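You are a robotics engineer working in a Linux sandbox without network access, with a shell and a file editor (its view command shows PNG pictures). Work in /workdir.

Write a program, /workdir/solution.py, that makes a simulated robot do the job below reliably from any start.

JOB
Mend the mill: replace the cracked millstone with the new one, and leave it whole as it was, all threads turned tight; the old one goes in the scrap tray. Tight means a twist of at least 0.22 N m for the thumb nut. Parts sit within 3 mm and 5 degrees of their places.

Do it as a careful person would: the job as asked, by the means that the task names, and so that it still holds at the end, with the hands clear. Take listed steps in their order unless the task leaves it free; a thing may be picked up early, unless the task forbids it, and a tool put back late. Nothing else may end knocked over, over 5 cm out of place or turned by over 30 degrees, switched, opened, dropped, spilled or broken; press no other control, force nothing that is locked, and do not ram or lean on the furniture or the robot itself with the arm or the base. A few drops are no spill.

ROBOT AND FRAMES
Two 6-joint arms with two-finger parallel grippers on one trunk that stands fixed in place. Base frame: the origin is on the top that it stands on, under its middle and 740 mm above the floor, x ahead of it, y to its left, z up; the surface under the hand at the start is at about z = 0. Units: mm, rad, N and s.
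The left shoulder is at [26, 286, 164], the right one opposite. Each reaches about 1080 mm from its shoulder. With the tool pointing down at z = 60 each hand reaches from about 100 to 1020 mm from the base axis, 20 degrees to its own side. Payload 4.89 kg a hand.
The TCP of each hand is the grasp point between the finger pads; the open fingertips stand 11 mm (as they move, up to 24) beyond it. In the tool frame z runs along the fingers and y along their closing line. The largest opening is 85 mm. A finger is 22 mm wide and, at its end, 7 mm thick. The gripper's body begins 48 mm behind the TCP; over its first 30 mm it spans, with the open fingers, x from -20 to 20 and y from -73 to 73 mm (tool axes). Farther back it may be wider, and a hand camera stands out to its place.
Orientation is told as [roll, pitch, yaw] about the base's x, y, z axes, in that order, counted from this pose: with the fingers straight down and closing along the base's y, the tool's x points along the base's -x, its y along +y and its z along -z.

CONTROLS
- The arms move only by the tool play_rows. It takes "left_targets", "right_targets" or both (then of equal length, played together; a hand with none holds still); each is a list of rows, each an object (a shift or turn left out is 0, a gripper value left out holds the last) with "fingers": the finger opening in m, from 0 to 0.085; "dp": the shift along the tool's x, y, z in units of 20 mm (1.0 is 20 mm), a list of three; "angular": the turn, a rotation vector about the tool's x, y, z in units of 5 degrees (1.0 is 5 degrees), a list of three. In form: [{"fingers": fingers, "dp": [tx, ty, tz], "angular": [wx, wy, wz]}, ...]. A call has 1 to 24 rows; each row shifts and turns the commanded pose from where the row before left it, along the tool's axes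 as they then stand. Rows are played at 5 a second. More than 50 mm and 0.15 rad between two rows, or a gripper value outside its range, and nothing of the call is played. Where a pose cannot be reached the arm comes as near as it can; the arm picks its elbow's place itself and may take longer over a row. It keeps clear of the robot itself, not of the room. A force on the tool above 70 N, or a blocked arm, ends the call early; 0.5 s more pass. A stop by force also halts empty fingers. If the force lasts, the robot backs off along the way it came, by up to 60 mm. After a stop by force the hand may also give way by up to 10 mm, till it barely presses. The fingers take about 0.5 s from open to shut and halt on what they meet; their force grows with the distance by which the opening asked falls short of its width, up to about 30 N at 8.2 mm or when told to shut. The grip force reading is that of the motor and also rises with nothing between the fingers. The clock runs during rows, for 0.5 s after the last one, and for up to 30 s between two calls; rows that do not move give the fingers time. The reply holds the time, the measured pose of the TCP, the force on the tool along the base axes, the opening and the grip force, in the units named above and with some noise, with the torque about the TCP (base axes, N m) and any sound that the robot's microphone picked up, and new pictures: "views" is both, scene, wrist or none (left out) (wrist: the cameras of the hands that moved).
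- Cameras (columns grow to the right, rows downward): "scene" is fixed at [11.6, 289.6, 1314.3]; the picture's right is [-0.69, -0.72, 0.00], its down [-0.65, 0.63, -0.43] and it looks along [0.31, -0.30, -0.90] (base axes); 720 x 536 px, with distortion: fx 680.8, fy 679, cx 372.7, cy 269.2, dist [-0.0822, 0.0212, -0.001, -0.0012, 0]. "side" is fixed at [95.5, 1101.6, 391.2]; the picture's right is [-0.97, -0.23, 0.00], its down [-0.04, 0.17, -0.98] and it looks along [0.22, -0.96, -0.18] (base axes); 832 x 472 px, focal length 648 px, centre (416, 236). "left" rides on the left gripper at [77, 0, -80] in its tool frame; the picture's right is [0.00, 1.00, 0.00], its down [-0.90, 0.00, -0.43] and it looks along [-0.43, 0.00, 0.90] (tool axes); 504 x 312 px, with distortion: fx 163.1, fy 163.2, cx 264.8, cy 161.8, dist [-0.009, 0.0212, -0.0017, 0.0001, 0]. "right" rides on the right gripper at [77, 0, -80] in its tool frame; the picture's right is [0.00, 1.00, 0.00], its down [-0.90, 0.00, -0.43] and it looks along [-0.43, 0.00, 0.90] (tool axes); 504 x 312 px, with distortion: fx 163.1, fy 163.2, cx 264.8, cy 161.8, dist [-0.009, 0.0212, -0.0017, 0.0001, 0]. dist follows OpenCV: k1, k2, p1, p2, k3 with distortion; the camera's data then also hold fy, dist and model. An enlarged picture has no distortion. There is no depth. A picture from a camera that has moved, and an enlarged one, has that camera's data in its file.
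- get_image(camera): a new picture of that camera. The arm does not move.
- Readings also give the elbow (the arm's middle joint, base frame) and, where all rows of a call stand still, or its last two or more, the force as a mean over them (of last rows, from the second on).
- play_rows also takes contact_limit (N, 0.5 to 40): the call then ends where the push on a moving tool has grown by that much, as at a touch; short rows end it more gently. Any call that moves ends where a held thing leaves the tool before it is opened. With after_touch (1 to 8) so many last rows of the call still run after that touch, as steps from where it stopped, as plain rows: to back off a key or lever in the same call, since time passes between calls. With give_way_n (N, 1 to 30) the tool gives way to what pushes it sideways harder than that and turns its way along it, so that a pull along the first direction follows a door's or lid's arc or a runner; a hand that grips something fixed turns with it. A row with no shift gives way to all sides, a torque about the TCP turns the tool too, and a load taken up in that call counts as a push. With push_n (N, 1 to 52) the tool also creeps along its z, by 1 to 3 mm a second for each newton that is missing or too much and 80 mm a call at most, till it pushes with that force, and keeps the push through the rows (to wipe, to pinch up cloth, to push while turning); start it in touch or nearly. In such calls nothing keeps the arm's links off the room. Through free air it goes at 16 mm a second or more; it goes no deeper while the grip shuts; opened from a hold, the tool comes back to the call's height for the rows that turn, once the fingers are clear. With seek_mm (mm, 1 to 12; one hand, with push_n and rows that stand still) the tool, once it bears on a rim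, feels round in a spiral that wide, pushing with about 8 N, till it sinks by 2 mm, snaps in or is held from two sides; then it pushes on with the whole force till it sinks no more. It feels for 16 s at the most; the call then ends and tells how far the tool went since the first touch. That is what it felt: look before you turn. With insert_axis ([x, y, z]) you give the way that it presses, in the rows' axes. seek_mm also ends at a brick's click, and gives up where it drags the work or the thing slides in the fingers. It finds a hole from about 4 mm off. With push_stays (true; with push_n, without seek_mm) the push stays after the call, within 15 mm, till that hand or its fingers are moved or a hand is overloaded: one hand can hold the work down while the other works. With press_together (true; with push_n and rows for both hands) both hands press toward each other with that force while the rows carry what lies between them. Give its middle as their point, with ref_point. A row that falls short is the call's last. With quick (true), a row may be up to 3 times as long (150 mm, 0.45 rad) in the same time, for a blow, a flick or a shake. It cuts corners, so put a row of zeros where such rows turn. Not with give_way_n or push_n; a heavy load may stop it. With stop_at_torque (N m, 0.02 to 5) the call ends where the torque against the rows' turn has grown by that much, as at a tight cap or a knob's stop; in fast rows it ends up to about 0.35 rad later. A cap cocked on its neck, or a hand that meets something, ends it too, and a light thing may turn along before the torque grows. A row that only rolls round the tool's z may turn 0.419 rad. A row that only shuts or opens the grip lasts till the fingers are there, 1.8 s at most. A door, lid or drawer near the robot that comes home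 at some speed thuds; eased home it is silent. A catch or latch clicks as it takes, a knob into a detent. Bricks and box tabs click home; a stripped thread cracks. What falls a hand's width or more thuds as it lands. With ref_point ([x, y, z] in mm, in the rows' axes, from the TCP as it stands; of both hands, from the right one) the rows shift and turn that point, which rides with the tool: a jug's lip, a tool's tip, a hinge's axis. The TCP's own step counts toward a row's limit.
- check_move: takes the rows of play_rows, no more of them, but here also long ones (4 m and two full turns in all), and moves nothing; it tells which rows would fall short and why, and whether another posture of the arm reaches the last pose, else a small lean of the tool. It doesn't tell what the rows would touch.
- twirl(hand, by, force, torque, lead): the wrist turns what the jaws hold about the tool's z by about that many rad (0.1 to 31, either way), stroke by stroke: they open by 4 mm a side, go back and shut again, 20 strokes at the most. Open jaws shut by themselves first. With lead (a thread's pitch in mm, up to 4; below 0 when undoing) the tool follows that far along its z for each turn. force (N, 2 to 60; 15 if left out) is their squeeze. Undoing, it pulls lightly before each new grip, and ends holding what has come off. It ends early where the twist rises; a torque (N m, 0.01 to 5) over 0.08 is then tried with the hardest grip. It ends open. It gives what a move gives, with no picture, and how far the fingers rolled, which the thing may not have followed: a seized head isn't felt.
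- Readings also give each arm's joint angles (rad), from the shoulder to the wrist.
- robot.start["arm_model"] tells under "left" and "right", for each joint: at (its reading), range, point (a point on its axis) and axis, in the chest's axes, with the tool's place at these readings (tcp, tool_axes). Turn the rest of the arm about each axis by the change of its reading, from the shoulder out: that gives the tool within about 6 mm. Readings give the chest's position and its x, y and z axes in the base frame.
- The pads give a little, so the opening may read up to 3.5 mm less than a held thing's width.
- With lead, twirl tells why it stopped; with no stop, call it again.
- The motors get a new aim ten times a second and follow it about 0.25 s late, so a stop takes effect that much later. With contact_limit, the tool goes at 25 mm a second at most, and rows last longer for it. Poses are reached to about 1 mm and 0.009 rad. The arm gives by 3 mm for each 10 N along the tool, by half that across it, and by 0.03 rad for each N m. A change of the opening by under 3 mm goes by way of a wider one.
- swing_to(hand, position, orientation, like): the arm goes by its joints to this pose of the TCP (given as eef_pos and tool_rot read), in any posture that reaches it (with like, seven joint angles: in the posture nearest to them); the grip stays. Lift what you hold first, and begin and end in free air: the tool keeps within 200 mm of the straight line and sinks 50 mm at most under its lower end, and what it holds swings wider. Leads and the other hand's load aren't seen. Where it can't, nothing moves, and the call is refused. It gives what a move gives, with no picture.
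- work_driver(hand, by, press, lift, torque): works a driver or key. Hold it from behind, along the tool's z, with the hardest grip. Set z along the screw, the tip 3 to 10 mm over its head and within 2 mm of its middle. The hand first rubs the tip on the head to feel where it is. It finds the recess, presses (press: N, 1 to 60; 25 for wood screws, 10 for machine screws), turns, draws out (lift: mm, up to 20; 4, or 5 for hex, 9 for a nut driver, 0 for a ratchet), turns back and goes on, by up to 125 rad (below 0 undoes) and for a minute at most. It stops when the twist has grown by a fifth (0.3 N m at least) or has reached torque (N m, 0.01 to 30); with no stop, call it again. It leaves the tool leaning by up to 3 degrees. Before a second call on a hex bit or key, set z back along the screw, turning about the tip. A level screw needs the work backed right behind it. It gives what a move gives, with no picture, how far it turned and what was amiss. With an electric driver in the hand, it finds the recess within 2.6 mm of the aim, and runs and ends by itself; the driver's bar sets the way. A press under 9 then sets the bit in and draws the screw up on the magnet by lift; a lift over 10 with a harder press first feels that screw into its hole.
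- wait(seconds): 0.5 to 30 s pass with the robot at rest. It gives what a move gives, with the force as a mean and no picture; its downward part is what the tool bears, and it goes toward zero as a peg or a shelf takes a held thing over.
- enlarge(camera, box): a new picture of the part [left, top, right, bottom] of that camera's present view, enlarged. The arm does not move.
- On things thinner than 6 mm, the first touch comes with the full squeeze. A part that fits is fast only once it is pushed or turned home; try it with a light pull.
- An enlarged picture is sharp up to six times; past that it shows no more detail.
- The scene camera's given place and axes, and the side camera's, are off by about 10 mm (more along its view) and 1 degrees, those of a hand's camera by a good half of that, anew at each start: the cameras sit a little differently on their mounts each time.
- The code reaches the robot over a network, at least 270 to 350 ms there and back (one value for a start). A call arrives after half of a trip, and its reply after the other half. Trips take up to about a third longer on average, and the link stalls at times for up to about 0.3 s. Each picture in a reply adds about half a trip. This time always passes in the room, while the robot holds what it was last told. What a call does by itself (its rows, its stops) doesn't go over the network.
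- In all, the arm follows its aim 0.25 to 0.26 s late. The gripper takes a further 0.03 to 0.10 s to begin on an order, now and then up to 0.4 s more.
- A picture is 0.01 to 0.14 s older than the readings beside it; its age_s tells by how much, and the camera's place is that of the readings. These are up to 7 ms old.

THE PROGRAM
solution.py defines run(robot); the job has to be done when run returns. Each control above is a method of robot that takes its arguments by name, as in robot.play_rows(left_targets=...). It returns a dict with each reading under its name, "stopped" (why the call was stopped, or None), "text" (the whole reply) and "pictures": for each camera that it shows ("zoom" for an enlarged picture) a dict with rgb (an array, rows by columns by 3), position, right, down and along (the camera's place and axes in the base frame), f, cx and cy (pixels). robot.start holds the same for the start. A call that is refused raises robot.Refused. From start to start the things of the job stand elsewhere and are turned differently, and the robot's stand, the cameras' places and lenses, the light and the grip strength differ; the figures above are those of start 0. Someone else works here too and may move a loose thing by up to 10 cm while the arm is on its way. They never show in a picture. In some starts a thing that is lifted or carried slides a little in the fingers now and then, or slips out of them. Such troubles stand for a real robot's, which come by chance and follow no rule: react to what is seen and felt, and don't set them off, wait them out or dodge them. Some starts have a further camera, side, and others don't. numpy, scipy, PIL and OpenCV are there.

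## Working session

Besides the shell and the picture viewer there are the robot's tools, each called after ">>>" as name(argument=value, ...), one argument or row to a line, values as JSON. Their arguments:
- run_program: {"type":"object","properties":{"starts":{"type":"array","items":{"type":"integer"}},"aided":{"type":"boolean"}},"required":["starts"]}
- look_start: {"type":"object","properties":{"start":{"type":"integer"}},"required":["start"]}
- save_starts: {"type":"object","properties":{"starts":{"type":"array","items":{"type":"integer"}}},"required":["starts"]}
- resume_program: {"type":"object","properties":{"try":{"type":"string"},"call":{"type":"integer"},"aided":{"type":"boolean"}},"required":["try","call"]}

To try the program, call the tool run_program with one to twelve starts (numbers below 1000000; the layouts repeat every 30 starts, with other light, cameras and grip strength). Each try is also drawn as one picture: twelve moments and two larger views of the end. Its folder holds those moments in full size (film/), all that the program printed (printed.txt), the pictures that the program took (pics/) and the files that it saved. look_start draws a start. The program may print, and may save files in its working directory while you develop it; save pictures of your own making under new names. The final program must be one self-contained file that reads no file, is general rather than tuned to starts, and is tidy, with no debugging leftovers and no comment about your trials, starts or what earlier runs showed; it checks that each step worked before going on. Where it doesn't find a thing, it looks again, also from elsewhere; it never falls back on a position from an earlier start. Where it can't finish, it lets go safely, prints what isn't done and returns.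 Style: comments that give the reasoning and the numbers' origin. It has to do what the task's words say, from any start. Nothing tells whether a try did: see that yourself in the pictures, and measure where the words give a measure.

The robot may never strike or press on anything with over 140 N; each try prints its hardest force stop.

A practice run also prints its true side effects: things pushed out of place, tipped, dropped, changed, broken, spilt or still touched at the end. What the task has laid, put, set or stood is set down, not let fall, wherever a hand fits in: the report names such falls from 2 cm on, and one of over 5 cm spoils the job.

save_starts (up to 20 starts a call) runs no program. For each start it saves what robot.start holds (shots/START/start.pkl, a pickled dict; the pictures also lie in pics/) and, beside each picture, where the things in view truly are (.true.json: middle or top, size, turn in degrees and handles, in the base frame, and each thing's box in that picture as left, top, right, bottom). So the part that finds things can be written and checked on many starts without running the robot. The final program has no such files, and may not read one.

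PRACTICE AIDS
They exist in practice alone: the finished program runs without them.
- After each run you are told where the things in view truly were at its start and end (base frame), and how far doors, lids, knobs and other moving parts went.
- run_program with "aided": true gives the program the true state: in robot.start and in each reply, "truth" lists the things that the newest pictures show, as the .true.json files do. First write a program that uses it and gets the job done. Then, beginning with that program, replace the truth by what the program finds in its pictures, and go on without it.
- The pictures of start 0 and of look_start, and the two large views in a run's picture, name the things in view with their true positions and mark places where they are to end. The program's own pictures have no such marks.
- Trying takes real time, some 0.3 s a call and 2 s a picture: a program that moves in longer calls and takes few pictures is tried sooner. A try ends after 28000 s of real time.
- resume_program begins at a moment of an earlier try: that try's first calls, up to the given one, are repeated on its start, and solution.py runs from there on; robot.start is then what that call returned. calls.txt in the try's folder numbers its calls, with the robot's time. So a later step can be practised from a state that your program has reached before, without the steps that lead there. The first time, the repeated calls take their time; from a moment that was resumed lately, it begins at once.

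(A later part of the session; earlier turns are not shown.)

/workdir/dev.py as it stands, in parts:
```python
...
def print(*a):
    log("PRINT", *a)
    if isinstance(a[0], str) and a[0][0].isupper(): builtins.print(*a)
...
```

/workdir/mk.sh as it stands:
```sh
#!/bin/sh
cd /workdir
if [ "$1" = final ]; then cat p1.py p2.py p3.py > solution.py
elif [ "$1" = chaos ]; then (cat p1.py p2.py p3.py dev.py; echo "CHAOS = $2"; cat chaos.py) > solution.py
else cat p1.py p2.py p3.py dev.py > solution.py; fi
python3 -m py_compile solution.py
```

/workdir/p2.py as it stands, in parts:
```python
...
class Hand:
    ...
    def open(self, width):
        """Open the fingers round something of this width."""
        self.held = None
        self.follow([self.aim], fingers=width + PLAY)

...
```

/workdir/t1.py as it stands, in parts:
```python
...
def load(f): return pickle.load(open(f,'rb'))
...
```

```bash
cd /workdir && cat p2.py && cat dev.py chaos.py
```

```text
# ---------------------------------------------------------------- moving

PLAY = 15  # by how much the open fingers are wider than a part


def hand_bulk(gap):
    """The hand as balls (middle in the tool frame, radius), from the fingertips to the wrist."""
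    finger = np.array([[-7, gap / 2 + 4, TIP - 4, 4], [7, gap / 2 + 4, TIP - 4, 4],
                       [0, gap / 2 + 8, 0, 12], [0, 0.3 * gap + 25, -35, 20]])
    return np.vstack([finger, finger * (1, -1, 1, 1), [0, 0, -90, 45], [77, 0, -90, 35], [0, 0, -190, 65]])


class Setback(Exception):
    """A step went wrong in a way that another try may mend."""


class Slip(Setback):
    def __init__(self, part):
        super().__init__(f"the {part.name} slipped out of the fingers")
        self.part = part


class Stuck(Exception):
    """The job cannot go on."""


class Hand:
    """One arm. Its rows count from the commanded pose, which is therefore kept here as `aim`."""

    def __init__(self, robot, side):
        self.robot, self.side = robot, side
        self.reply = robot.start
        self.aim = self.pose
        self.base = np.array(robot.start["arm_model"][side]["point"][0][:2])
        self.held = None  # the part between the fingers
        self.width = 0.0  # and its width there

    def read(self, name):
        return np.array(self.reply[f"{self.side}_{name}"])

    @property
    def pose(self):
        result = pose(self.read("eef_pos"))
        result[:3, :3] = Rotation.from_euler("xyz", self.read("tool_rot")).as_matrix()
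        return result @ FINGERS_DOWN

    @property
    def gap(self):
        return float(self.read("finger_gap"))

    @property
    def wrist(self):
        return self.read("joint angles")[6]

    def yaw_for(self, position, wrist=0.0):
        """The hand's yaw at this position with the wrist at that angle.

        The arm's plane passes 134 mm beside the TCP, so it trails the bearing from the base.
        """
        dx, dy = position[:2] - self.base
        return np.arctan2(dy, dx) - np.arcsin(min(1, 134 / np.hypot(dx, dy))) - wrist

    def path(self, start, goal, step, turn):
        """Poses on the straight way to the goal, turning so that the wrist keeps off its stops."""
        yaws = [self.yaw_for(end[:3, 3]) + wrap(yaw_of(end @ FINGERS_DOWN) - self.yaw_for(end[:3, 3]))
                for end in (start, goal)]
        spin, shift = yaws[1] - yaws[0], goal[:3, 3] - start[:3, 3]
        lean = Rotation.from_matrix((pose(yaw=-spin) @ goal)[:3, :3] @ start[:3, :3].T).as_rotvec()
        count = int(max(np.linalg.norm(shift) / step, (abs(spin) + np.linalg.norm(lean)) / turn)) + 1
        poses = []
        for k in np.arange(1, count + 1) / count:
            frame = pose(yaw=k * spin) @ motion(np.r_[0, 0, 0, k * lean]) @ start
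            frame[:3, 3] = start[:3, 3] + k * shift
            poses.append(frame)
        return poses

    def rows(self, poses):
        """In the robot's units of 20 mm and 5 degrees."""
        steps = [np.linalg.inv(a) @ b for a, b in zip([self.aim] + poses, poses)]
        return [{"dp": (step[:3, 3] / 20).tolist(),
                 "angular": (Rotation.from_matrix(step[:3, :3]).as_rotvec(degrees=True) / 5).tolist()}
                for step in steps]

    def reaches(self, *goals):
        poses = []
        for goal in goals:
            poses += self.path(poses[-1] if poses else self.aim, goal, 150, 0.7)
        reply = self.robot.check_move(**{f"{self.side}_targets": self.rows(poses)[:24]})
        return "fall short" not in reply["text"]

    def follow(self, poses, fingers=None, **limit):
        """Play the poses. True if the limit on force or twist ended the move early."""
        for first in range(0, len(poses), 24):
            batch = poses[first:first + 24]
            rows, start = self.rows(batch), self.aim
            if fingers is not None:
                rows[0]["fingers"] = fingers / 1000
            self.reply = self.robot.play_rows(**{f"{self.side}_targets": rows}, **limit)
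            stopped = self.reply["stopped"]
            if not stopped:
                self.aim = batch[-1]
            elif "row's line" in stopped:
                self.aim = self.nearest_on([start] + batch)
            else:
                self.aim = self.pose
            # The pads give by up to 3.5 mm; a gap well below that is an empty hand.
            if self.held and (self.gap < self.width - 8 or "left the tool" in (stopped or "")):
                lost, self.held = self.held, None
                raise Slip(lost)
            if stopped and not limit:
                raise Setback(f"the arm was stopped ({stopped})")
            if stopped:
                return True
        return False

    def nearest_on(self, poses):
        """The pose on this way that the hand has come to; a turn counts by the fingers' travel."""
        fine = [a @ motion(k * six_of(np.linalg.inv(a) @ b))
                for a, b in zip(poses, poses[1:]) for k in np.linspace(0, 1, 40)]
        back = np.linalg.inv(self.pose)
        return min(fine, key=lambda frame: np.linalg.norm(six_of(back @ frame) * (1, 1, 1, 50, 50, 50)))

    def move(self, goal, step=40, fingers=None):
        """A row may hold 50 mm and 0.15 rad."""
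        self.follow(self.path(self.aim, goal, step, 0.14), fingers)

    def feel(self, by, step=5, limit=5, along=UP):
        """Go up or down by so much, ready to stop at a touch. True if something was met.

        The stop comes 0.25 s late and the arm gives 3 N for each mm, so short rows touch gently.
        """
        return self.follow(self.path(self.aim, shifted(self.aim, by * along), step, 0.14), contact_limit=limit)

    def roll(self, angle, rise=0.0, rate=0.41, **limit):
        """Turn about the fingers' own axis, anticlockwise from above; such a row may hold 0.419 rad."""
        count = int(abs(angle) / rate) + 1
        poses = [self.aim @ pose(-k * rise * UP, -k * angle) for k in np.arange(1, count + 1) / count]
        return self.follow(poses, **limit)

    def settle(self, goal, within=0.8):
        """Go there exactly: the arm stops up to 3 mm short, but its reading is good to 0.1 mm."""
        self.move(goal, step=20)
        for _ in range(3):
            miss = six_of(np.linalg.inv(self.pose) @ goal)
            if np.linalg.norm(miss * (1, 1, 0.3, 50, 50, 20)) < within:
                break
            self.follow([self.aim @ motion(0.8 * miss)])

    def rest(self):
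        """Stand still; returns the mean force on the tool."""
        self.follow([self.aim] * 3)
        return self.read("mean force")

    def open(self, width):
        """Open the fingers round something of this width."""
        self.held = None
        self.follow([self.aim], fingers=width + PLAY)

    def grip(self, part, width):
        """Meet the part softly, at a third of the full squeeze, and only then shut."""
        self.follow([self.aim], fingers=width - 3)
        self.follow([self.aim], fingers=0)
        gap = self.gap
        if not -4.5 < gap - width < 3:
            self.open(width)
            raise Setback(f"the fingers shut to {gap:.0f} mm, which is not the {part.name}")
        self.held, self.width = part, width


# ======== development shim
import pickle, functools, traceback, builtins
np.set_printoptions(precision=2, suppress=True, linewidth=220)
LOG = open("log.txt", "w"); DEPTH = [0]; CTX = {}; NV = [0]
def log(*a): builtins.print("  " * DEPTH[0], *a, file=LOG, flush=True)
def print(*a):
    log("PRINT", *a)
    if isinstance(a[0], str) and a[0][0].isupper(): builtins.print(*a)
def fmt(x):
    if isinstance(x, np.ndarray) and x.shape == (4, 4):
        if x[2, 2] > -0.2: return "<%.1f %.1f %.1f|y%.0f t%.0f>" % (*x[:3, 3], np.degrees(yaw_of(x)), np.degrees(tilt_of(x)))
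        R = x[:3, :3] if x[2, 2] > 0 else (x @ FINGERS_DOWN)[:3, :3]
        return "<%.1f %.1f %.1f|%.1f %.1f %.1f>" % (*x[:3, 3], *Rotation.from_matrix(R).as_euler("xyz", degrees=True))
    if isinstance(x, Part): return x.name.split()[0 if "stone" in x.name else -1]
    if isinstance(x, View): return "v%d" % x.n
    if isinstance(x, (tuple, list)): return "(" + " ".join(map(fmt, x[:3])) + ")"
    if isinstance(x, (float, np.floating)): return "%.2f" % x
    if isinstance(x, (Job, Hand)): return ""
    if isinstance(x, np.ndarray) and x.size > 6: return "."
    return str(x)
def state():
    h = CTX["job"].hand
    return "t%.0f %s F%s g%.1f" % (h.reply["clock"], fmt(h.pose), h.read("ft_force").round(0), h.gap)
def traced(f, nest=False, st=False):
    @functools.wraps(f)
    def g(*a, **k):
        head = f.__name__ + " " + " ".join(fmt(x) for x in a if fmt(x)) + " " + " ".join("%s=%s" % (n, fmt(v)) for n, v in k.items())
        if nest: log(head, "[" + state() + "]"); DEPTH[0] += 1
        try: r = f(*a, **k)
        except Exception as e:
            log("!!", f.__name__, repr(e), state()); raise
        finally:
            if nest: DEPTH[0] -= 1
        if not nest: log(head, "->", fmt(r), state() if st else "")
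        return r
    return g
for n in "find_mill take_off_nut take_off_crank scrap_old_stone fit_new_stone fit_crank fit_nut locate pick set_down slide_on recover look_out tighten inspect put_down_here close_in".split():
    if hasattr(Job, n): setattr(Job, n, traced(getattr(Job, n), nest=True))
for n in "free_spot nut_height calibrate crank_turn".split(): setattr(Job, n, traced(getattr(Job, n)))
for n in "feel grip rest".split(): setattr(Hand, n, traced(getattr(Hand, n), st=True))
for n in "pinpoint in_hand lying".split(): globals()[n] = traced(globals()[n])
_reaches = Hand.reaches
def reaches(self, *g):
    r = _reaches(self, *g)
    if not r: log("unreachable", fmt(g[-1]))
    return r
Hand.reaches = reaches
_view = Job.view
def view(self, points):
    class Spy:
        def __init__(s, r): s.r = r
        def enlarge(s, **k): s.rep = s.r.enlarge(**k); return s.rep
    real = self.robot; self.robot = spy = Spy(real)
    try: v = _view(self, points)
    finally: self.robot = real
    v.n = NV[0]; NV[0] += 1
    T = [t for t in spy.rep.get("truth", []) if "centre" in t and t["name"] in ("thumb nut", "mill crank", "new millstone", "cracked millstone", "scrap tray")]
    pickle.dump(dict(pic=spy.rep["pictures"]["zoom"], tool=v.tool, gap=v.gap, load=np.array(v.load), mount=self.eye.mount, grey=self.eye.grey, truth=T, mill=self.mill), open("v%03d.pkl" % v.n, "wb"))
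    for t in T:
        key = (t["centre"], t["yaw"], t["tilt"])
        if CTX.get(t["name"]) != key: CTX[t["name"]] = key; log("~truth v%d" % v.n, t["name"], t["centre"], t["yaw"], t["tilt"], t["foot_top_z"])
    return v
Job.view = view
_init = Job.__init__
def init(self, robot): _init(self, robot); CTX["job"] = self
Job.__init__ = init
_run = run
def run(robot):
    try: _run(robot)
    except Exception:
        log(traceback.format_exc()); builtins.print(traceback.format_exc()[-600:])
    log("END", state(), fmt(CTX["job"].mill))
_follow = Hand.follow
def follow(self, *a, **k):
    try: return _follow(self, *a, **k)
    finally:
        for l in self.reply["text"].split("\n"):
            if not l.startswith(("left", "right", "clock", "chest", "stopped in row", "stops so far", "truth")) and l.strip(): log("TEXT", l[:160])
Hand.follow = follow
_roll = Hand.roll
def roll(self, angle, *a, **k):
    r = _roll(self, angle, *a, **k)
    if r or abs(angle) < 1: log("roll %.2f" % angle, r, "q %.2f" % self.wrist, "Tz", self.read("torque")[2])
    return r
Hand.roll = roll

# ======== dev only: deliberate drops to exercise the recovery
CH = dict(left=CHAOS["n"], rng=None)
_go = Job.go_to
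def go_to(self, goal, *beyond):
    h = self.hand
    if CH["rng"] is None: CH["rng"] = np.random.default_rng(int(abs(self.robot.start["right_eef_pos"][0] * 10)) + int(self.robot.start["pictures"]["right"]["rgb"].sum()) + CHAOS["seed"])
    if h.held and CH["left"] and not self.askew and h.held in CHAOS["parts"]():
        way = self.way_to(goal)
        ks = [k for k, t in enumerate(way[:-1]) if CHAOS["d"][0] < apart(t @ self.grip, self.mill) < CHAOS["d"][1] and (t @ self.grip)[2, 3] > 60]
        if ks and CH["rng"].random() < CHAOS["p"] and h.reaches(*way[3::4], goal, *beyond):
            k = int(CH["rng"].choice(ks)); CH["left"] -= 1
            part = h.held
            if k > 20: h.follow(way[:k - 20]); way = way[k - 20:]; k = 20
            way = way[:k + 3]
            rows = h.rows(way); rows[k]["fingers"] = 0.07
            log("DROP", fmt(part), fmt(way[k] @ self.grip), "d=%.0f" % apart(way[k] @ self.grip, self.mill))
            h.reply = self.robot.play_rows(right_targets=rows); h.aim = way[-1] if not h.reply["stopped"] else h.pose; h.held = None
            raise Slip(part)
    return _go(self, goal, *beyond)
Job.go_to = go_to
```

```bash
cd /workdir && sed -n 1,420p p3.py
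```

```text
# ---------------------------------------------------------------- the job

# Heights of the undersides in the whole mill, measured over the table.
SEAT = {OLD_STONE: 46, NEW_STONE: 46, CRANK: 84, NUT: 96}
SAG = motion([0, 0, 2.5, 0, 0.14, 0])  # without the nut the crank hangs by 8 degrees
SPINDLE_TIP = 112
THREAD_TOP = 104           # where the loose nut rests on the thread
LEAD = 1.25 / (2 * np.pi)  # the thread's rise per rad: 8 mm in six turns and a half
# The bare mill as columns: the wooden base with its corners, the pan, the bedstone, the spindle.
MILL = np.array([[x, y, 20, 32] for x in (-58, 58) for y in (-58, 58)]
                + [[0, 0, 20, 90], [0, 0, 42, 81], [0, 0, 46, 53], [0, 0, SPINDLE_TIP, 6]])
LEAFLET_FOOT = 120  # it stands like a roof at least so far behind the spindle, 265 high on a run of 96
TRAY_FLOOR = 4
WRIST_END = 2.8     # the joint's stop is at 3.05 rad
STROKE = 2 * WRIST_END
TIGHT = 0.28        # the 0.22 N m asked for, plus twice the reading's noise
FIRM = 0.40         # the twist aimed at; the pads slip near 0.55 N m

LOW = 68       # a carried part's underside clears the tallest loose thing, the crank, by 10 mm
TRAVEL = 195   # TCP height at which the empty hand clears even a stone that leans on the spindle
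HOVER = 105    # TCP height over a part's underside for a close look
# Poses for a wide look, high over the leaflets. The first two show the whole table.
LOOKOUTS = [hand_at((230, -150, 400), 0), hand_at((230, 100, 400), 0), hand_at((200, 0, 380), QUARTER),
            hand_at((380, -300, 400), -0.8), hand_at((380, 200, 400), 0.8)]
TABLE = (np.arange(0, 560, 5.0), np.arange(-600, 440, 5.0))


def table_grey(views):
    """The commonest colour in front of the robot is the table's."""
    cells = grid(np.arange(60, 400, 5.0), np.arange(-300, 300, 5.0))
    rgb = np.vstack([view.colours(cells[view.sees(cells)]) * view.eye.grey for view in views]) + 1
    hue = rgb / rgb.sum(1, keepdims=True)
    alike = np.ones(len(rgb), bool)
    for _ in range(3):
        distance = np.linalg.norm(hue - np.median(hue[alike], 0), axis=1)
        alike = distance < np.median(distance)
    return np.median(rgb[alike], 0)


def columns_at(frame, columns):
    return np.c_[place(frame, columns[:, :3]), columns[:, 3]]


def lean_of(tool):
    return tilt_of(tool @ FINGERS_DOWN)


def heading_of(tool):
    return yaw_of(tool @ FINGERS_DOWN)


class Job:
    def __init__(self, robot):
        self.robot = robot
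        self.hand = Hand(robot, "right")
        self.eye = Eye(robot.start["pictures"]["right"], self.hand.pose)
        self.seen = {}       # the last known pose of each part
        self.unsure = set()  # parts that may have fallen or been knocked, and lie anyhow
        self.survey = []     # the latest wide views
        self.blocked = []    # places where the table turned out not to be free
        self.mill = None     # on the spindle's axis at table height, x along the crank
        self.grip = None     # the held part's pose in the tool frame
        self.askew = False   # whether that is a makeshift grip on a part that lay askew
        self.missed = 0      # grips that have failed in a row
        self.nut_bias = 0.0  # by how much the camera reads the nut too high

    def seat(self, part):
        return raised(self.mill, SEAT[part])

    def on_spindle(self, frame):
        return apart(frame, self.mill) < 6

    # ------------------------------------------------------------ keeping clear

    def skyline(self, points, radius, without=None):
        """The height of the tallest known thing within this distance of each point."""
        if self.mill is None:
            return np.zeros(points.shape[:-1])
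        columns = [columns_at(self.mill, MILL)]
        for part, frame in self.seen.items():
            if part not in (without, self.hand.held):
                columns.append(columns_at(frame, part.columns))
                columns[-1][:, 2] += part.columns[:, 3] * np.sin(tilt_of(frame))
        columns = np.vstack(columns)
        gaps = np.linalg.norm(points[..., None, :2] - columns[:, :2], axis=-1) - columns[:, 3]
        tops = np.where(gaps < np.expand_dims(radius, -1), columns[:, 2], 0).max(-1)
        behind = points[..., 0] + radius - self.mill[0, 3] - LEAFLET_FOOT
        return np.maximum(tops, np.clip(behind * 265 / 96, 0, 265))

    def room(self, tool, gap=85, margin=15, without=None):
        """How far the hand is above all known things within the margin round it."""
        balls = columns_at(tool, hand_bulk(gap))
        return (balls[:, 2] - balls[:, 3] - self.skyline(balls[:, :3], balls[:, 3] + margin, without)).min()

    def awkwardness(self, tool, width, part):
        """Room for the open fingers counts most, then an upright hand, then a camera that stands
        toward the robot and so away from the leaflet."""
        crowding = sum(max(0, -self.room(tool, width + PLAY, margin, part)) for margin in (0, 5))
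        return 0.05 * crowding + lean_of(tool) + 0.02 * abs(heading_of(tool))

    def way_to(self, goal):
        """Up, across and down. A load stays as low as it safely can, in case it slips."""
        hand, start = self.hand, self.hand.aim
        if apart(start, goal) < 30 and np.linalg.norm(six_of(np.linalg.inv(start) @ goal)[3:]) < 0.3:
            return hand.path(start, goal, 30, 0.14)
        across = [start] + hand.path(start, goal, 22 if hand.held else 45, 0.14)
        needs = []
        for tool in across:
            if hand.held:
                load = tool @ self.grip
                floor = max(LOW, self.skyline(load[:3, 3], hand.held.radius + 18) + 10)
                lowest = load[2, 3] - hand.held.radius * np.sin(tilt_of(load))
                needs.append(tool[2, 3] + max(floor - lowest, 10 - self.room(tool, hand.width)))
            else:
                needs.append(max(TRAVEL, tool[2, 3] + 20 - self.room(tool, margin=25)))
        for k, tool in enumerate(across):  # climb to each need at a slope of 1.5
            need = max(need - 1.5 * apart(tool, other) for need, other in zip(needs, across))
            across[k] = raised(tool, max(0, need - tool[2, 3]))
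        way = []
        for a, b in zip([start] + across, across + [goal]):
            if np.abs(a - b).max() > 1e-3:
                way += hand.path(a, b, 45 if apart(a, b) > 1 or not hand.held else 25, 0.145)
        return way

    def go_to(self, goal, *beyond):
        """Go to the goal if it and the poses beyond it are in reach; tells whether they are."""
        way = self.way_to(goal)
        if not self.hand.reaches(*way[3::4], goal, *beyond):
            return False
        self.hand.follow(way, None if self.hand.held else 85)
        return True

    # ------------------------------------------------------------ looking

    def view(self, points):
        hand = self.hand
        box = self.eye.box(hand.pose, points) or [0, 0, *map(int, self.eye.size)]
        picture = self.robot.enlarge(camera="right", box=box)["pictures"]["zoom"]
        load = columns_at(self.grip, hand.held.columns) if hand.held else ()
        return View(picture, self.eye, hand.pose, hand.gap, load)

    def look_at(self, frame, radius, height):
        return self.view(np.vstack([frame[:3, 3] + circle(radius, z)[:, :3] for z in (0, height)]))

    def look_out(self, lookouts):
        cells = grid(*(axis[::8] for axis in TABLE))
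        self.survey = [self.view(cells) for lookout in lookouts if self.go_to(lookout)]

    def spots(self, views, part, places):
        """Likely poses of the part. Lying anyhow, it may show only as a patch of its colour."""
        patterns = [part]
        if part in self.unsure:
            patterns.append(replace(part, face=rings(part.top, 4), ground=rings(part.top, 1.4 * part.radius)))
        if self.mill is not None:
            places = places[places[:, 0] < self.mill[0, 3] + LEAFLET_FOOT + 20]
        ranks = zip(*(spots_like(views, pattern, places, 3) for pattern in patterns if views))
        return [pose(spot) for rank in ranks for likeness, spot in rank if likeness > 0.25]

    def sightings(self, part, z=0, fresh=False):
        """Likely poses of the part on the whole table: by the latest wide views, then by new ones."""
        if not fresh:
            yield from self.spots(self.survey, part, grid(*TABLE, z))
        for lookouts in (LOOKOUTS[:2], LOOKOUTS[2:]):
            self.look_out(lookouts)
            yield from self.spots(self.survey, part, grid(*TABLE, z))

    def guesses(self, part):
        """Where to look for the part: where it was, then round about that, then anywhere."""
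        last = self.seen[part]
        if part not in self.unsure:
            yield last
        # Someone may have moved it by 100 mm, and what falls may roll. Two views tell its height.
        views, x = [], np.clip(last[0, 3], 220, self.mill[0, 3] + 30)
        for y in last[1, 3] + np.array([-70, 70]):
            if any(self.go_to(hand_at((x, y, 280), yaw)) for yaw in (0, 0.8, -0.8)):
                views.append(self.look_at(pose((*last[:2, 3], 0)), 190 + part.radius / 2, 100))
        heights = np.arange(0, 115, 8) if part in self.unsure and len(views) > 1 else [0]
        yield from self.spots(views, part, np.vstack([near(pose((*last[:2, 3], z)), 180, 6) for z in heights]))
        yield from self.sightings(part, fresh=True)

    def hover(self, frame, height, yaws):
        """Bring the hand over this pose, at the first of these yaws that is in reach."""
        for yaw in yaws:
            tool = hand_at((*frame[:2, 3], height), yaw)
            if self.go_to(raised(tool, max(0, 8 - self.room(tool)))):
                return True
        return False

    def examine(self, part, guess):
        """The exact pose of a part that lies flat near the guess, or None. It counts once two
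        looks agree on it, since someone may be moving it."""
        height = max(guess[2, 3] + HOVER, LOW + self.grip[2, 3] if self.hand.held else 0)
        for _ in range(5):
            yaws = sorted(wrap(yaw_of(guess) + part.turns), key=abs) + [0, 0.8, -0.8]
            if not self.hover(guess, height, yaws):
                return None
            view = self.look_at(guess, 65 if part is CRANK else part.radius + 18, part.top)
            frame, likeness, found = pinpoint(view, part, guess, 24)
            if likeness < 0.35:
                return None
            if apart(frame, guess) < 4:
                return frame if found > 0.6 else None
            guess = frame
        return None

    def examine_fallen(self, part, guess):
        """The pose of a part that lies anyhow near the guess, or None, from three sides."""
        views = [self.look_at(guess, 1.3 * part.radius + 25, 2 * part.top) for yaw in (-QUARTER, 0, QUARTER)
                 if self.hover(guess, max(TRAVEL, guess[2, 3] + HOVER + 30), (yaw, yaw + 0.7, yaw - 0.7))]
        if len(views) < 2:
            return None
        frame, found = lying(views, part, guess[:3, 3] + part.top * UP)
        if found < 0.5:
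            return None
        floor = min((0, TRAY_FLOOR, SEAT[part]), key=lambda z: abs(z - frame[2, 3]))
        if tilt_of(frame) < 0.08 and abs(frame[2, 3] - floor) < 3:
            frame = pose((*frame[:2, 3], floor), yaw_of(frame))
        return frame

    def locate(self, part):
        for guess in self.guesses(part):
            frame = (self.examine_fallen if part in self.unsure else self.examine)(part, guess)
            if frame is not None:
                self.seen[part] = frame
                return frame
        if part is not TRAY:
            self.unsure.add(part)
        raise Setback(f"the {part.name} is nowhere to be seen")

    def check_grip(self):
        """See how the held part sits between the fingers; it may have slid."""
        part = self.hand.held
        view = self.look_at(self.hand.pose @ self.grip, min(part.radius, 46) + 16, part.top)
        view.load = ()
        grip, found = in_hand(view, part, self.grip)
        if found > 0.55:
            self.grip = grip

    def nut_height(self, expected):
        """The height of the nut on the spindle, seen slantwise from between the open fingers."""
        guess = raised(self.mill, expected)
        view = self.look_at(guess, 26, NUT.top)
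        frame = best_of(view, NUT.outline, [raised(guess, z) for z in np.arange(-9, 9, 0.4)], 0.5)
        frame, found = fit([view], NUT.outline, frame, (0.02, 0.02, 3, 0.001, 0.001, 0.001), (1.0, 0.7))
        if found < 0.4:
            self.unsure.add(NUT)
            raise Setback("the thumb nut is not square on the spindle")
        self.seen[NUT] = raised(self.mill, frame[2, 3] - self.nut_bias)
        return self.seen[NUT][2, 3]

    def crank_turn(self, views, axis):
        """The yaw of the crank under the seated nut."""
        crank = best_turn(views[0], CRANK, pose((*axis, SEAT[CRANK])), 1.0)
        uncovered = HUB[np.abs(HUB[:, :2]).max(1) > NUT.radius]
        return yaw_of(fit(views, uncovered, crank, (0.3, 0.3, 0.3, 0.001, 0.001, 0.1))[0])

    # ------------------------------------------------------------ carrying

    def grips_for(self, part, frame):
        """Ways to take the part, best first, as (the tool's pose on it, width, makeshift or not).

        A part that leans far is taken by a round piece with the hand pitched, so that the hand
        leans one way as it takes the part and the other way as it stands it up.
        """
        ways = [(0.1 * (turn > 0 and part is CRANK), grip_on(part.hold, turn), part.hold[2], False)
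                for turn in ((0, np.pi) if part is CRANK else part.turns)]
        downhill = np.arctan2(-frame[2, 1], -frame[2, 0])
        for turn in downhill + np.array([0, -0.4, 0.4]):
            # Turned so that the camera ends on the low side, more than 0.65 rad would put it on the table.
            for flip, pitch in ((0, 0.3), (0, 0.65), (np.pi, -0.3), (np.pi, -0.65), (np.pi, -0.95)):
                grip = grip_on(part.round_hold, turn + flip, pitch)
                ways.append((0.3 + 0.5 * abs(pitch), grip, part.round_hold[2], True))
        ways = [way for way in ways if lean_of(frame @ way[1]) < 1.05]
        ways.sort(key=lambda way: way[0] + self.awkwardness(frame @ way[1], way[2], part))
        return [way[1:] for way in ways]

    def close_in(self, part, grasp, width):
        """From above, bring the open fingers before the part and slide them in beside it."""
        hand, ready = self.hand, grasp @ pose(-22 * UP)
        self.unsure.add(part)
        hand.open(width)
        if not hand.feel(ready[2, 3] - hand.aim[2, 3]):
            hand.settle(ready)
            hand.feel(22, along=grasp[:3, 2])
        if np.linalg.norm(hand.pose[:3, 3] - grasp[:3, 3]) > 4:
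            raise Setback(f"the fingers met something over the {part.name}")

    def take(self, part, grip, width, askew=False):
        self.hand.grip(part, width)
        self.grip, self.askew, self.missed = np.linalg.inv(grip), askew, 0
        self.unsure.add(part)

    def pick(self, part, frame):
        ways = self.grips_for(part, frame)
        first = self.missed % max(len(ways), 1)  # after a miss, from another side
        for grip, width, askew in ways[first:] + ways[:first]:
            grasp = frame @ grip
            ready = grasp @ pose(-22 * UP)
            above = raised(ready, max(frame[2, 3] + HOVER - ready[2, 3], 8 - self.room(ready), 15))
            if self.go_to(above, ready, grasp):
                self.missed += 1
                self.close_in(part, grasp, width)
                self.take(part, grip, width, askew)
                return self.lift()
        raise Stuck(f"the {part.name} lies where the fingers cannot take it")

    def lift(self):
        """Off the spindle warily, since a part that leans may bind on it."""
        hand, part, load = self.hand, self.hand.held, self.hand.pose @ self.grip
        rise = SPINDLE_TIP + 8 - load[2, 3] + min(part.radius, 52) * np.sin(tilt_of(load))
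        if apart(load, self.mill) < 60 and rise > 0 and hand.feel(rise, limit=part.weight + 12):
            raise Setback(f"the {part.name} binds on the spindle")

    def fetch(self, part):
        """Get the part into the hand by its proper grip."""
        if not self.hand.held:
            self.pick(part, self.locate(part))
        if self.askew:
            self.set_down(self.free_spot(part))
            self.fetch(part)

    def tool_for(self, frame):
        return frame @ np.linalg.inv(self.grip)

    def height_over(self, frame):
        return (self.hand.pose @ self.grip)[2, 3] - frame[2, 3]

    def tools_for(self, part, frame, grip, width):
        """The tool poses that put the part at this pose or one like it, best first."""
        tools = [frame @ pose(yaw=turn) @ np.linalg.inv(grip) for turn in part.turns]
        return sorted(tools, key=lambda tool: self.awkwardness(tool, width, part))

    def bring(self, frame, height):
        """Carry the held part to so high over this pose, or one like it; returns where it is."""
        for tool in self.tools_for(self.hand.held, frame, self.grip, self.hand.width):
            if self.go_to(raised(tool, height), tool):
                return raised(tool, height) @ self.grip
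        self.blocked.append(frame[:3, 3])
        raise Setback(f"the place for the {self.hand.held.name} is out of reach")

    def let_go(self, frame):
        self.seen[self.hand.held] = frame
        self.unsure.discard(self.hand.held)
        self.hand.open(self.hand.width)

    def set_down(self, frame):
        """Lower the held part until the surface at this pose bears it, then let go."""
        hand, part = self.hand, self.hand.held
        above = self.bring(frame, LOW)
        if self.askew:
            return self.put_down_here()
        self.check_grip()
        hand.move(self.tool_for(above))
        if not hand.feel(12 - LOW):
            hand.settle(self.tool_for(raised(above, 9 - LOW)), within=1.5)
            hand.feel(-22, step=1.5, limit=part.weight / 2 + 3)
        if self.height_over(frame) > 8:
            self.blocked.append(frame[:3, 3])
            raise Setback(f"something is in the way of the {part.name}")
        self.let_go(raised(above, -LOW))

    def put_down_here(self):
        """Lower the held part onto whatever is under it, pressing enough to swing it flat."""
        hand, part = self.hand, self.hand.held
        hand.feel(-(hand.pose @ self.grip)[2, 3] - 8, step=3, limit=part.weight + 6)
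        self.let_go(hand.pose @ self.grip)
        self.unsure.add(part)
        hand.move(hand.aim @ pose(-25 * UP), step=10)

    def clearance(self, part):
        """A map of the table: the distance from each cell to the nearest thing but this part."""
        cells = grid(*TABLE)
        taken = np.ones(len(cells), bool)
        for view in self.survey:
            # The table is grey and not dark. What any view shows as table is table.
            rgb = view.colours(cells)
            taken &= ~(view.sees(cells) & (np.ptp(rgb, axis=1) < 0.25 * rgb.mean(1)) & (rgb.mean(1) > 0.45))
        # The mill's pan and the new stone pass for grey, and the hand needs room beside tall things.
        taken |= (self.skyline(cells, 10, part) > 0) | (self.skyline(cells, 40, part) > 100)
        taken |= cells[:, 0] > self.mill[0, 3] + 90
        for spot in self.blocked:
            taken |= np.linalg.norm(cells[:, :2] - spot[:2], axis=1) < 40
        free = np.pad(~taken.reshape(len(TABLE[0]), -1), 2).astype(np.uint8)
        free = cv2.morphologyEx(free, cv2.MORPH_CLOSE, np.ones((3, 3)))  # the cracks between the planks
        return 5 * cv2.distanceTransform(free, cv2.DIST_L2, 5)[2:-2, 2:-2]

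    def free_spot(self, part):
        """A clear patch of table near the mill."""
        cells, clearance = grid(*TABLE), self.clearance(part)
        needs = np.vstack([part.columns + (0, 0, 0, 10), (0, 0, 0, 45)])  # 45: half the open hand's width
        options = []
        for turn in (0, QUARTER, 2 * QUARTER, -QUARTER) if part is CRANK else (0,):
            yaw = yaw_of(self.mill) + turn
            spare = np.min([map_coordinates(clearance, (cells - cells[0] + middle)[:, :2].T / 5, order=1) - need
                            for *middle, need in columns_at(pose(yaw=yaw), needs)], axis=0)
            cost = np.linalg.norm(cells - self.mill[:3, 3], axis=1) - 8 * np.minimum(spare, 15) + 25 * abs(turn)
            cost[spare < -5] = np.inf
            for _ in range(6):
                best = cost.argmin()
                options.append((cost[best], pose(cells[best], yaw)))
                cost[np.linalg.norm(cells - cells[best], axis=1) < 50] = np.inf
        held = self.hand.held is part
        grip, width = (self.grip, self.hand.width) if held else (np.linalg.inv(grip_on(part.hold)), part.hold[2])
        for cost, frame in sorted(options, key=lambda option: option[0]):
            for tool in self.tools_for(part, frame, grip, width)[:3]:
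                roomy = cost < np.inf and self.room(tool, width + PLAY, 5, part) > -6
                if roomy and self.hand.reaches(raised(tool, TRAVEL - tool[2, 3]), tool):
                    return frame
        raise Stuck(f"there is no room on the table for the {part.name}")

    def slide_on(self, seat):
        """Lower the held part over the spindle until it rests at this pose, and let go."""
        hand, part = self.hand, self.hand.held
        drop = SPINDLE_TIP + 10 - seat[2, 3]
        above = self.bring(seat, drop)
        # The chamfers catch about 2 mm, so further tries go round the first at that distance.
        for offset in ((0, 0), (0, 0), (1.8, 0), (-1.8, 0), (0, 1.8), (0, -1.8)):
            self.check_grip()
```

```bash
cd /workdir && sed -n 420,900p p3.py
```

```text
            self.check_grip()
            hand.settle(self.tool_for(above @ pose((*offset, 0))), within=0.5)
            for _ in range(4):
                if not hand.feel(-min(self.height_over(seat) + 10, 28), step=2):
                    hand.feel(-(self.height_over(seat) + 10), step=3, limit=6)
                if self.height_over(seat) < 3:
                    return self.let_go(raised(above, -drop))
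                # It bears on an edge: press, and give way to the side at the arm's 6.7 N a mm.
                hand.move(raised(hand.aim, -2))
                hand.move(shifted(hand.aim, hand.rest() * (1, 1, 0) / 6.7))
            hand.move(raised(hand.aim, -self.height_over(above)), step=8)
        self.askew = True  # the grip may not be what it seems, so the next try takes a fresh one
        raise Setback(f"the {part.name} does not go onto the spindle")

    # ------------------------------------------------------------ the thread

    def reach_for_nut(self, height, wrist):
        """Put the open fingers round the nut on the spindle, with the wrist wound to this angle."""
        hand, width = self.hand, NUT.hold[2]
        grasp = pose((*self.mill[:2, 3], height), hand.yaw_for(self.mill[:3, 3], wrist)) @ grip_on(NUT.hold)
        if apart(hand.aim, grasp) < 5 and abs(hand.aim[2, 3] - grasp[2, 3]) < 12:
            hand.open(width)
            hand.roll(hand.wrist - wrist, grasp[2, 3] - hand.aim[2, 3])
            if apart(hand.pose, grasp) > 1.2 or lean_of(hand.aim) > 0.01:
                hand.settle(grasp)
        elif self.go_to(raised(grasp, TRAVEL - grasp[2, 3])):
            self.close_in(NUT, grasp, width)
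        else:
            raise Stuck("the thumb nut is out of reach")

    def take_nut(self):
        self.take(NUT, grip_on(NUT.hold), NUT.hold[2])

    def unscrew(self):
        """Undo the nut stroke by stroke, rising with the thread, until a light pull lifts it."""
        hand, height = self.hand, min(self.seen[NUT][2, 3], THREAD_TOP)
        for _ in range(14):  # the thread takes seven strokes
            self.reach_for_nut(height, WRIST_END)
            if height == SEAT[NUT]:
                self.nut_bias += self.nut_height(height) - height
            self.take_nut()
            rise = min(LEAD * STROKE, THREAD_TOP + 0.5 - height)
            hand.roll(STROKE, rise)
            height += rise
            self.seen[NUT] = raised(self.mill, height)
            if height > THREAD_TOP - 1:
                before = hand.aim
                if not hand.feel(16, step=1.5, limit=4):
                    return
                hand.move(before)
        raise Setback("the thumb nut does not come off")

    def run_down(self):
        """Screw the nut down until it bears. The camera tells how many turns are left."""
        hand, height = self.hand, self.seen[NUT][2, 3]
        for _ in range(14):
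            self.reach_for_nut(height, -WRIST_END)
            height = self.nut_height(height)
            self.take_nut()
            if height > THREAD_TOP - 1:  # some 3 N on it help the thread to start
                hand.move(raised(hand.aim, -1))
            # A stop comes late, so the last 1.5 rad (0.3 mm, the camera's error) go slowly.
            quick = np.clip((height - SEAT[NUT]) / LEAD - 1.5, 0, STROKE)
            borne = quick > 0 and hand.roll(-quick, -quick * LEAD, stop_at_torque=0.2)
            if not borne and quick < STROKE:
                borne = hand.roll(quick - STROKE, (quick - STROKE) * LEAD, rate=0.14, stop_at_torque=0.2)
            if borne and height - STROKE * LEAD < SEAT[NUT] + 0.6:
                return
            height = max(SEAT[NUT], height - STROKE * LEAD)
        raise Setback("the thumb nut does not run down its thread")

    def tighten(self):
        """Turn on in small steps and read the twist at rest. It grows by 1.15 N m a rad, so a step
        overshoots by 0.08 N m at most. Returns the last reading."""
        hand, twists = self.hand, []
        for _ in range(45):
            if hand.wrist > WRIST_END:
                self.reach_for_nut(SEAT[NUT], 0)
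                self.take_nut()
            hand.roll(-0.07)
            twists.append(hand.read("torque")[2])
            # A twist that is tight but grows no more means that the pads slip.
            if twists[-1] > FIRM or (len(twists) >= 5 and min(twists[-5:]) > TIGHT):
                self.let_go(self.seat(NUT))
                return twists[-1]
        raise Setback(f"the thumb nut takes only {twists[-1]:.2f} N m")

    # ------------------------------------------------------------ the steps

    def find_mill(self):
        """Park the left arm, find the nut on the mill and learn from it how the camera sits."""
        if not self.survey:
            self.park_left_arm()
        self.hand.move(raised(self.hand.aim, max(0, 400 - self.hand.aim[2, 3])))
        self.look_out(LOOKOUTS[:2])
        self.eye.grey = table_grey(self.survey)
        if not any(self.calibrate(guess) for guess in self.sightings(NUT, SEAT[NUT])):
            raise Setback("the mill is nowhere to be seen")
        for part in (TRAY, NEW_STONE):
            guess = next(self.sightings(part), None)
            if guess is None:
                raise Setback(f"the {part.name} is nowhere to be seen")
            view = min(self.survey, key=lambda view: apart(view.tool, guess))
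            self.seen[part] = pinpoint(view, part, guess, 15)[0]

    def park_left_arm(self):
        """Up over the leaflets and round its own base, until it points away from the work."""
        left = Hand(self.robot, "left")
        left.move(raised(left.aim, 430 - left.aim[2, 3]))
        for bearing in np.linspace(0.2, 2.2, 5):
            direction = np.array([np.cos(bearing), np.sin(bearing)])
            left.move(hand_at((*(left.base + 360 * direction), 430), bearing + 0.3), step=48)

    def calibrate(self, guess):
        """Look at the seated nut from all round. It stands still, so whatever it seems to move by
        is the camera's mounting error. False if there is no nut at the guess."""
        hand, views, pixels = self.hand, [], []
        # Four turns of the hand show the sideways errors; other heights and offsets the rest.
        for ahead, side, z, yaw in ((0, 0, 280, 0), (0, 60, 230, 0), (0, 0, 190, -QUARTER),
                                    (60, 0, 230, QUARTER), (0, 0, 190, QUARTER), (0, 0, 190, 2.6)):
            goal = pose((*guess[:2, 3], z), yaw) @ hand_at((ahead, side, 0), 0)
            if not hand.reaches(goal):
                continue
            hand.move(goal)
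            view = self.look_at(guess, 45, NUT.top)
            frame, likeness, found = pinpoint(view, NUT, guess, 28, (5, 5, 5, 0.02, 0.02, 0.01))
            if likeness > 0.5 and found > 0.6:
                guess = guess if views else pose((*frame[:2, 3], guess[2, 3]))
                views.append(view)
                pixels.append(view.project(place(frame, NUT.top * UP)))
            elif not views:
                return False
        if len(views) < 4:
            return False

        def residuals(unknown):
            top = np.r_[unknown[6:], SEAT[NUT] + NUT.top]
            misses = [(view.project(top, view.camera @ motion(unknown[:6])) - pixel) * view.grain(pose(top))
                      for view, pixel in zip(views, pixels)]
            # A view is good to 0.15 mm; the mount is stated to be off by some 6 mm and 0.01 rad.
            return np.r_[np.concatenate(misses) / 0.15, unknown[:3] / 6, unknown[3:6] / 0.01]

        answer = least_squares(residuals, np.r_[np.zeros(6), guess[:2, 3]], x_scale="jac")
        if np.std(answer.fun[:-6]) > 3:
            return False
        self.eye.mount = self.eye.mount @ motion(answer.x[:6])
        self.mill = pose((*answer.x[6:], 0), self.crank_turn(views, answer.x[6:]))
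        self.seen.update({part: self.seat(part) for part in (NUT, CRANK, OLD_STONE)})
        return True

    def take_off_nut(self):
        if not self.hand.held:
            frame = self.locate(NUT) if NUT in self.unsure else self.seen[NUT]
            if self.on_spindle(frame) and frame[2, 3] < THREAD_TOP + 2:
                self.unscrew()
            else:
                self.pick(NUT, frame)
        self.set_down(self.free_spot(NUT))

    def take_off_crank(self):
        if not self.hand.held:
            self.pick(CRANK, self.locate(CRANK) if CRANK in self.unsure else self.seat(CRANK) @ SAG)
        self.set_down(self.free_spot(CRANK))

    def scrap_old_stone(self):
        self.fetch(OLD_STONE)
        self.set_down(raised(self.locate(TRAY), TRAY_FLOOR))
        if apart(self.locate(OLD_STONE), self.locate(TRAY)) > 25:  # the tray's floor is 150 wide
            raise Setback("the cracked millstone is not in the tray")

    def fit_new_stone(self):
        self.fetch(NEW_STONE)
        self.slide_on(self.seat(NEW_STONE))
        frame = self.locate(NEW_STONE)
        if apart(frame, self.mill) > 3 or abs(wrap(yaw_of(frame) - yaw_of(self.mill), QUARTER)) > 0.09:
            raise Setback("the new millstone is not square on the spindle")

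    def fit_crank(self):
        self.fetch(CRANK)
        self.slide_on(self.seat(CRANK))

    def fit_nut(self):
        if not self.hand.held:
            frame = self.locate(NUT)
            if not (self.on_spindle(frame) and tilt_of(frame) < 0.1 and frame[2, 3] < THREAD_TOP + 2):
                self.pick(NUT, frame)
        if self.hand.held:
            self.fetch(NUT)
            self.slide_on(raised(self.mill, THREAD_TOP))
        self.run_down()
        twist = self.tighten()
        if abs(self.nut_height(SEAT[NUT]) - SEAT[NUT]) > 1.2:
            raise Setback("the thumb nut is not down on the crank")
        print(f"The thumb nut is tight at {twist:.2f} N m.")

    def inspect(self):
        self.hand.move(raised(self.hand.aim, TRAVEL - self.hand.aim[2, 3]), step=25)
        turn = self.crank_turn([self.look_at(self.seat(CRANK), 70, CRANK.top)], self.mill[:2, 3])
        off = abs(np.degrees(wrap(turn - yaw_of(self.mill))))
        if off > 5:
            raise Stuck(f"the crank stands {off:.0f} degrees from where it was")

    # ------------------------------------------------------------ when things go wrong

    def recover(self, setback):
        """Get clear for the next try. What is caught on the spindle or its thread stays there."""
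        hand = self.hand
        if isinstance(setback, Slip):
            self.seen[setback.part] = pose((*hand.pose[:2, 3], 0))
        if hand.held:
            load = hand.pose @ self.grip
            if apart(load, self.mill) < 60 and load[2, 3] < SPINDLE_TIP:
                self.put_down_here()
        if not hand.held:
            hand.move(hand.aim @ pose(-25 * UP), step=10)
            hand.move(raised(hand.aim, max(0, TRAVEL - hand.aim[2, 3])), step=25)

    def leave(self):
        """Set down what is still held, on a free spot if need be, and raise the hand."""
        hand = self.hand
        for put_away in (lambda: self.set_down(self.free_spot(hand.held)), self.put_down_here):
            with suppress(Setback, Stuck, self.robot.Refused):
                if hand.held:
                    put_away()
        with suppress(Setback, self.robot.Refused):
            hand.move(raised(hand.aim, max(0, 300 - hand.aim[2, 3])), step=25)

    def persist(self, name, step):
        setback = None
        for _ in range(8):
            try:
                if setback:
                    self.recover(setback)
                return step()
            except Setback as new:
                setback = new
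                print(f"Could not {name}: {setback}.")
        with suppress(Setback):
            self.recover(setback)
        raise Stuck("eight tries failed")


def run(robot):
    job = Job(robot)
    steps = [("find the mill", job.find_mill),
             ("take off the thumb nut", job.take_off_nut),
             ("take off the crank", job.take_off_crank),
             ("put the cracked millstone in the scrap tray", job.scrap_old_stone),
             ("fit the new millstone", job.fit_new_stone),
             ("fit the crank", job.fit_crank),
             ("screw the thumb nut tight", job.fit_nut),
             ("check the mill", job.inspect)]
    try:
        while steps:
            job.persist(*steps[0])
            steps.pop(0)
        print("The mill is mended.")
    except (Stuck, robot.Refused) as reason:
        print(f"Stopped: {reason}. Not done: {', '.join(name for name, _ in steps)}.")
    job.leave()
```

```bash
cd /workdir && tail -n 45 solution.py; ./mk.sh final; ls runs | tail -30; grep -h "slipped" runs/*/printed.txt | sort | uniq -c
```

```text
def run(robot):
    def go(tag,rows,**k):
        r=robot.play_rows(right_targets=rows,**k)
        print(tag,(r["stopped"] or "")[:22],r["right_eef_pos"][2],r["right_ft_force"],r["right_torque"][2],r["right_joint angles"][6],r["right_finger_gap"],[l for l in r["text"].split("\n") if "sound" in l or "heard" in l])
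        return r
    for i in range(3): go("in",[{"angular":[0,0,4.5]}]*3)
    for i in range(3):
        go("out",[{"angular":[0,0,-4.5]}]*3)
    r=go("pull",[{"dp":[0,0,-0.075]}]*4,contact_limit=8)
    if r["stopped"]:
        for i in range(3): go("plain pull",[{"dp":[0,0,-0.06]}])
009_start10
010_start1
010_start11
010_start17
010_start20
010_start3
010_start7
011_start10
012_start0
013_start0
013_start10
013_start3
014_start0
015_start10
015_start16
015_start23
016_start1
016_start11
016_start17
016_start2
016_start20
016_start7
017_start17
017_start20
018_start4
018_start5
018_start6
018_start8
019_start8
020_start8
      2 Could not fit the crank: the crank slipped out of the fingers.
      6 Could not fit the new millstone: the new millstone slipped out of the fingers.
      1 Could not put the cracked millstone in the scrap tray: the cracked millstone slipped out of the fingers.
      1 Could not screw the thumb nut tight: the thumb nut slipped out of the fingers.
      4 Could not take off the crank: the crank slipped out of the fingers.
      1 Could not take off the thumb nut: the thumb nut slipped out of the fingers.
```

```bash
cd /workdir && ls shots | head -40 | tr '\n' ' '; python3 -c "
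import pickle,json,glob
s=pickle.load(open('shots/0/start.pkl','rb'))
m=s['arm_model']['right']
for k,v in m.items(): print(k,v)
for f in sorted(glob.glob('shots/0/pics/*scene*.true.json')):
    for t in json.load(open(f)) if isinstance(json.load(open(f)),list) else json.load(open(f))['things']: print({k:t[k] for k in t if k in ('name','centre','size','yaw','foot_top_z','top')})
"
```

```text
0 1 10 11 12 13 14 15 16 17 18 19 2 20 21 22 23 24 25 26 27 28 29 3 4 5 6 7 8 9 at [-0.17226, 0.05917, 0.0, 1.55596, 1.61617, 1.57307, -0.17314]
range [[-2.96706, 2.96706], [-1.65806, 1.95477], [0.0, 0.0], [0.03491, 2.86234], [-1.15192, 4.76475], [-2.96706, 2.96706], [-3.05433, 3.05433]]
point [[60.0, -420.0, 0.0], [83.7, -284.0, 0.0], [83.7, -284.0, 0.0], [86.0, -417.4, 424.3], [471.8, -484.5, 406.9], [493.5, -359.4, 406.9], [592.1, -376.8, 307.0]]
axis [[0.0, 0.0, 1.0], [0.1714, 0.9852, 0.0], [0.0, 0.0, 0.0], [0.1714, 0.9852, 0.0], [-0.1714, -0.9852, 0.0], [-0.9852, 0.1714, -0.0011], [0.0007, -0.0025, -1.0]]
slides [False, False, False, False, False, False, False]
tcp [592.2, -377.2, 165.0]
tool_axes [[-1.0, -0.0008, -0.0007], [-0.0008, 1.0, -0.0025], [0.0007, -0.0025, -1.0]]
{'name': 'new millstone', 'centre': [324.0, 174.0, 25.0], 'size': [104.0, 104.0, 50.0], 'yaw': -154.0, 'foot_top_z': [0.0, 50.0]}
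{'name': 'mill crank', 'centre': [371.0, -46.0, 113.0], 'size': [112.0, 40.0, 58.0], 'yaw': -90.0, 'foot_top_z': [83.0, 143.0]}
{'name': 'thumb nut', 'centre': [371.0, -10.0, 104.0], 'size': [34.0, 34.0, 16.0], 'yaw': -90.0, 'foot_top_z': [96.0, 112.0]}
{'name': 'cracked millstone', 'centre': [371.0, -10.0, 71.0], 'size': [104.0, 104.0, 50.0], 'yaw': -90.0, 'foot_top_z': [46.0, 96.0]}
{'name': 'scrap tray', 'top': [350.0, -218.0, 4.0], 'size': [150.0, 150.0], 'yaw': -95.0}
{'name': 'leaflet', 'centre': [623.0, 52.0, 133.0], 'size': [420.0, 193.0, 265.0], 'yaw': -95.0, 'foot_top_z': [0.0, 265.0]}
{'name': 'press spindle', 'centre': [430.0, 315.0, 56.0], 'size': [49.0, 42.0, 100.0], 'yaw': -90.0, 'foot_top_z': [6.0, 106.0]}
{'name': 'spindle holder', 'centre': [430.0, 315.0, 18.0], 'size': [70.0, 70.0, 36.0], 'yaw': -90.0, 'foot_top_z': [0.0, 36.0]}
{'name': 'wing nut', 'centre': [335.0, 335.0, 12.0], 'size': [42.0, 19.0, 24.0], 'yaw': -50.0, 'foot_top_z': [0.0, 24.0]}
{'name': 'pressing block', 'centre': [430.0, 420.0, 18.0], 'size': [62.0, 62.0, 36.0], 'yaw': -90.0, 'foot_top_z': [0.0, 36.0]}
{'name': 'scrap tray', 'centre': [350.0, -218.0, 13.0], 'size': [160.0, 160.0, 25.0], 'yaw': -95.0, 'foot_top_z': [0.0, 25.0]}
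```

```bash
cd /workdir && grep -l "slipped" runs/*/printed.txt; for d in $(grep -l "slipped" runs/01[3-7]*/printed.txt | xargs -n1 dirname); do echo == $d; ls $d | head -8 | tr '\n' ' '; echo; grep -n -A12 "Slip(" $d/log.txt | grep -E "!! (follow|feel|set_down|slide_on|pick)|~truth|Slip" | awk '!s[$0]++' | cut -c1-170 | head -14; done
```

```text
runs/013_start10/printed.txt
runs/015_start10/printed.txt
runs/016_start1/printed.txt
runs/016_start20/printed.txt
runs/017_start17/printed.txt
runs/018_start4/printed.txt
runs/018_start5/printed.txt
runs/018_start6/printed.txt
runs/018_start8/printed.txt
== runs/013_start10
calls.txt film film.png log.txt pics printed.txt solution.py v000.pkl 
== runs/015_start10
calls.txt film film.png log.txt pics printed.txt solution.py v000.pkl 
81:     !! slide_on Slip('the new millstone slipped out of the fingers') t251 <319.1 157.8 130.9|0.0 0.0 11.2> F[ 0.  0. -0.] g0.1
82:   !! fit_new_stone Slip('the new millstone slipped out of the fingers') t251 <319.1 157.8 130.9|0.0 0.0 11.2> F[ 0.  0. -0.] g0.1
87-     ~truth v20 new millstone [305.0, 208.0, 25.0] 105.0 0 [0.0, 50.0]
125:     !! slide_on Slip('the thumb nut slipped out of the fingers') t359 <246.6 -11.2 105.7|0.2 0.3 -0.0> F[ 0. -1. -0.] g0.1
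126:   !! fit_nut Slip('the thumb nut slipped out of the fingers') t359 <246.6 -11.2 105.7|0.2 0.3 -0.0> F[ 0. -1. -0.] g0.1
131-     ~truth v29 thumb nut [207.0, -10.0, 8.0] 172.0 0 [0.0, 16.0]
== runs/016_start1
calls.txt film film.png log.txt pics printed.txt solution.py v000.pkl 
96:     !! slide_on Slip('the crank slipped out of the fingers') t279 <240.2 69.4 146.1|0.0 0.1 -89.7> F[-1. -1.  0.] g0.0
97:   !! fit_crank Slip('the crank slipped out of the fingers') t279 <240.2 69.4 146.1|0.0 0.1 -89.7> F[-1. -1.  0.] g0.0
102-     ~truth v17 mill crank [196.0, 159.0, 29.0] -149.0 0 [0.0, 58.0]
110:     !! slide_on Slip('the crank slipped out of the fingers') t329 <228.5 176.3 141.8|-2.5 -1.4 -148.8> F[-0.  1.  2.] g0.0
111:   !! fit_crank Slip('the crank slipped out of the fingers') t329 <228.5 176.3 141.8|-2.5 -1.4 -148.8> F[-0.  1.  2.] g0.0
116-     ~truth v21 mill crank [196.0, 167.0, 29.0] -153.0 0 [0.0, 58.0]
== runs/016_start20
calls.txt film film.png log.txt pics printed.txt solution.py v000.pkl 
76:     !! slide_on Slip('the new millstone slipped out of the fingers') t236 <307.9 70.8 187.3|0.5 0.0 3.0> F[ 0. -0.  0.] g0.2
77:   !! fit_new_stone Slip('the new millstone slipped out of the fingers') t236 <307.9 70.8 187.3|0.5 0.0 3.0> F[ 0. -0.  0.] g0.2
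82-     ~truth v15 new millstone [303.0, 70.0, 102.0] 15.0 53 [38.0, 166.0]
== runs/017_start17
calls.txt film film.png log.txt pics printed.txt solution.py v000.pkl 
86:     !! slide_on Slip('the new millstone slipped out of the fingers') t268 <370.5 -209.9 187.9|0.2 0.0 -0.2> F[-0.  0.  0.] g0.0
87:   !! fit_new_stone Slip('the new millstone slipped out of the fingers') t268 <370.5 -209.9 187.9|0.2 0.0 -0.2> F[-0.  0.  0.] g0.0
93-     ~truth v17 new millstone [371.0, -210.0, 71.0] 89.0 0 [46.0, 96.0]
96-     !! pick Stuck('the new millstone lies where the fingers cannot take it') t290 <370.5 -210.5 195.0|0.1 -0.2 89.9> F[-1.  1. -1.] g85.2
```

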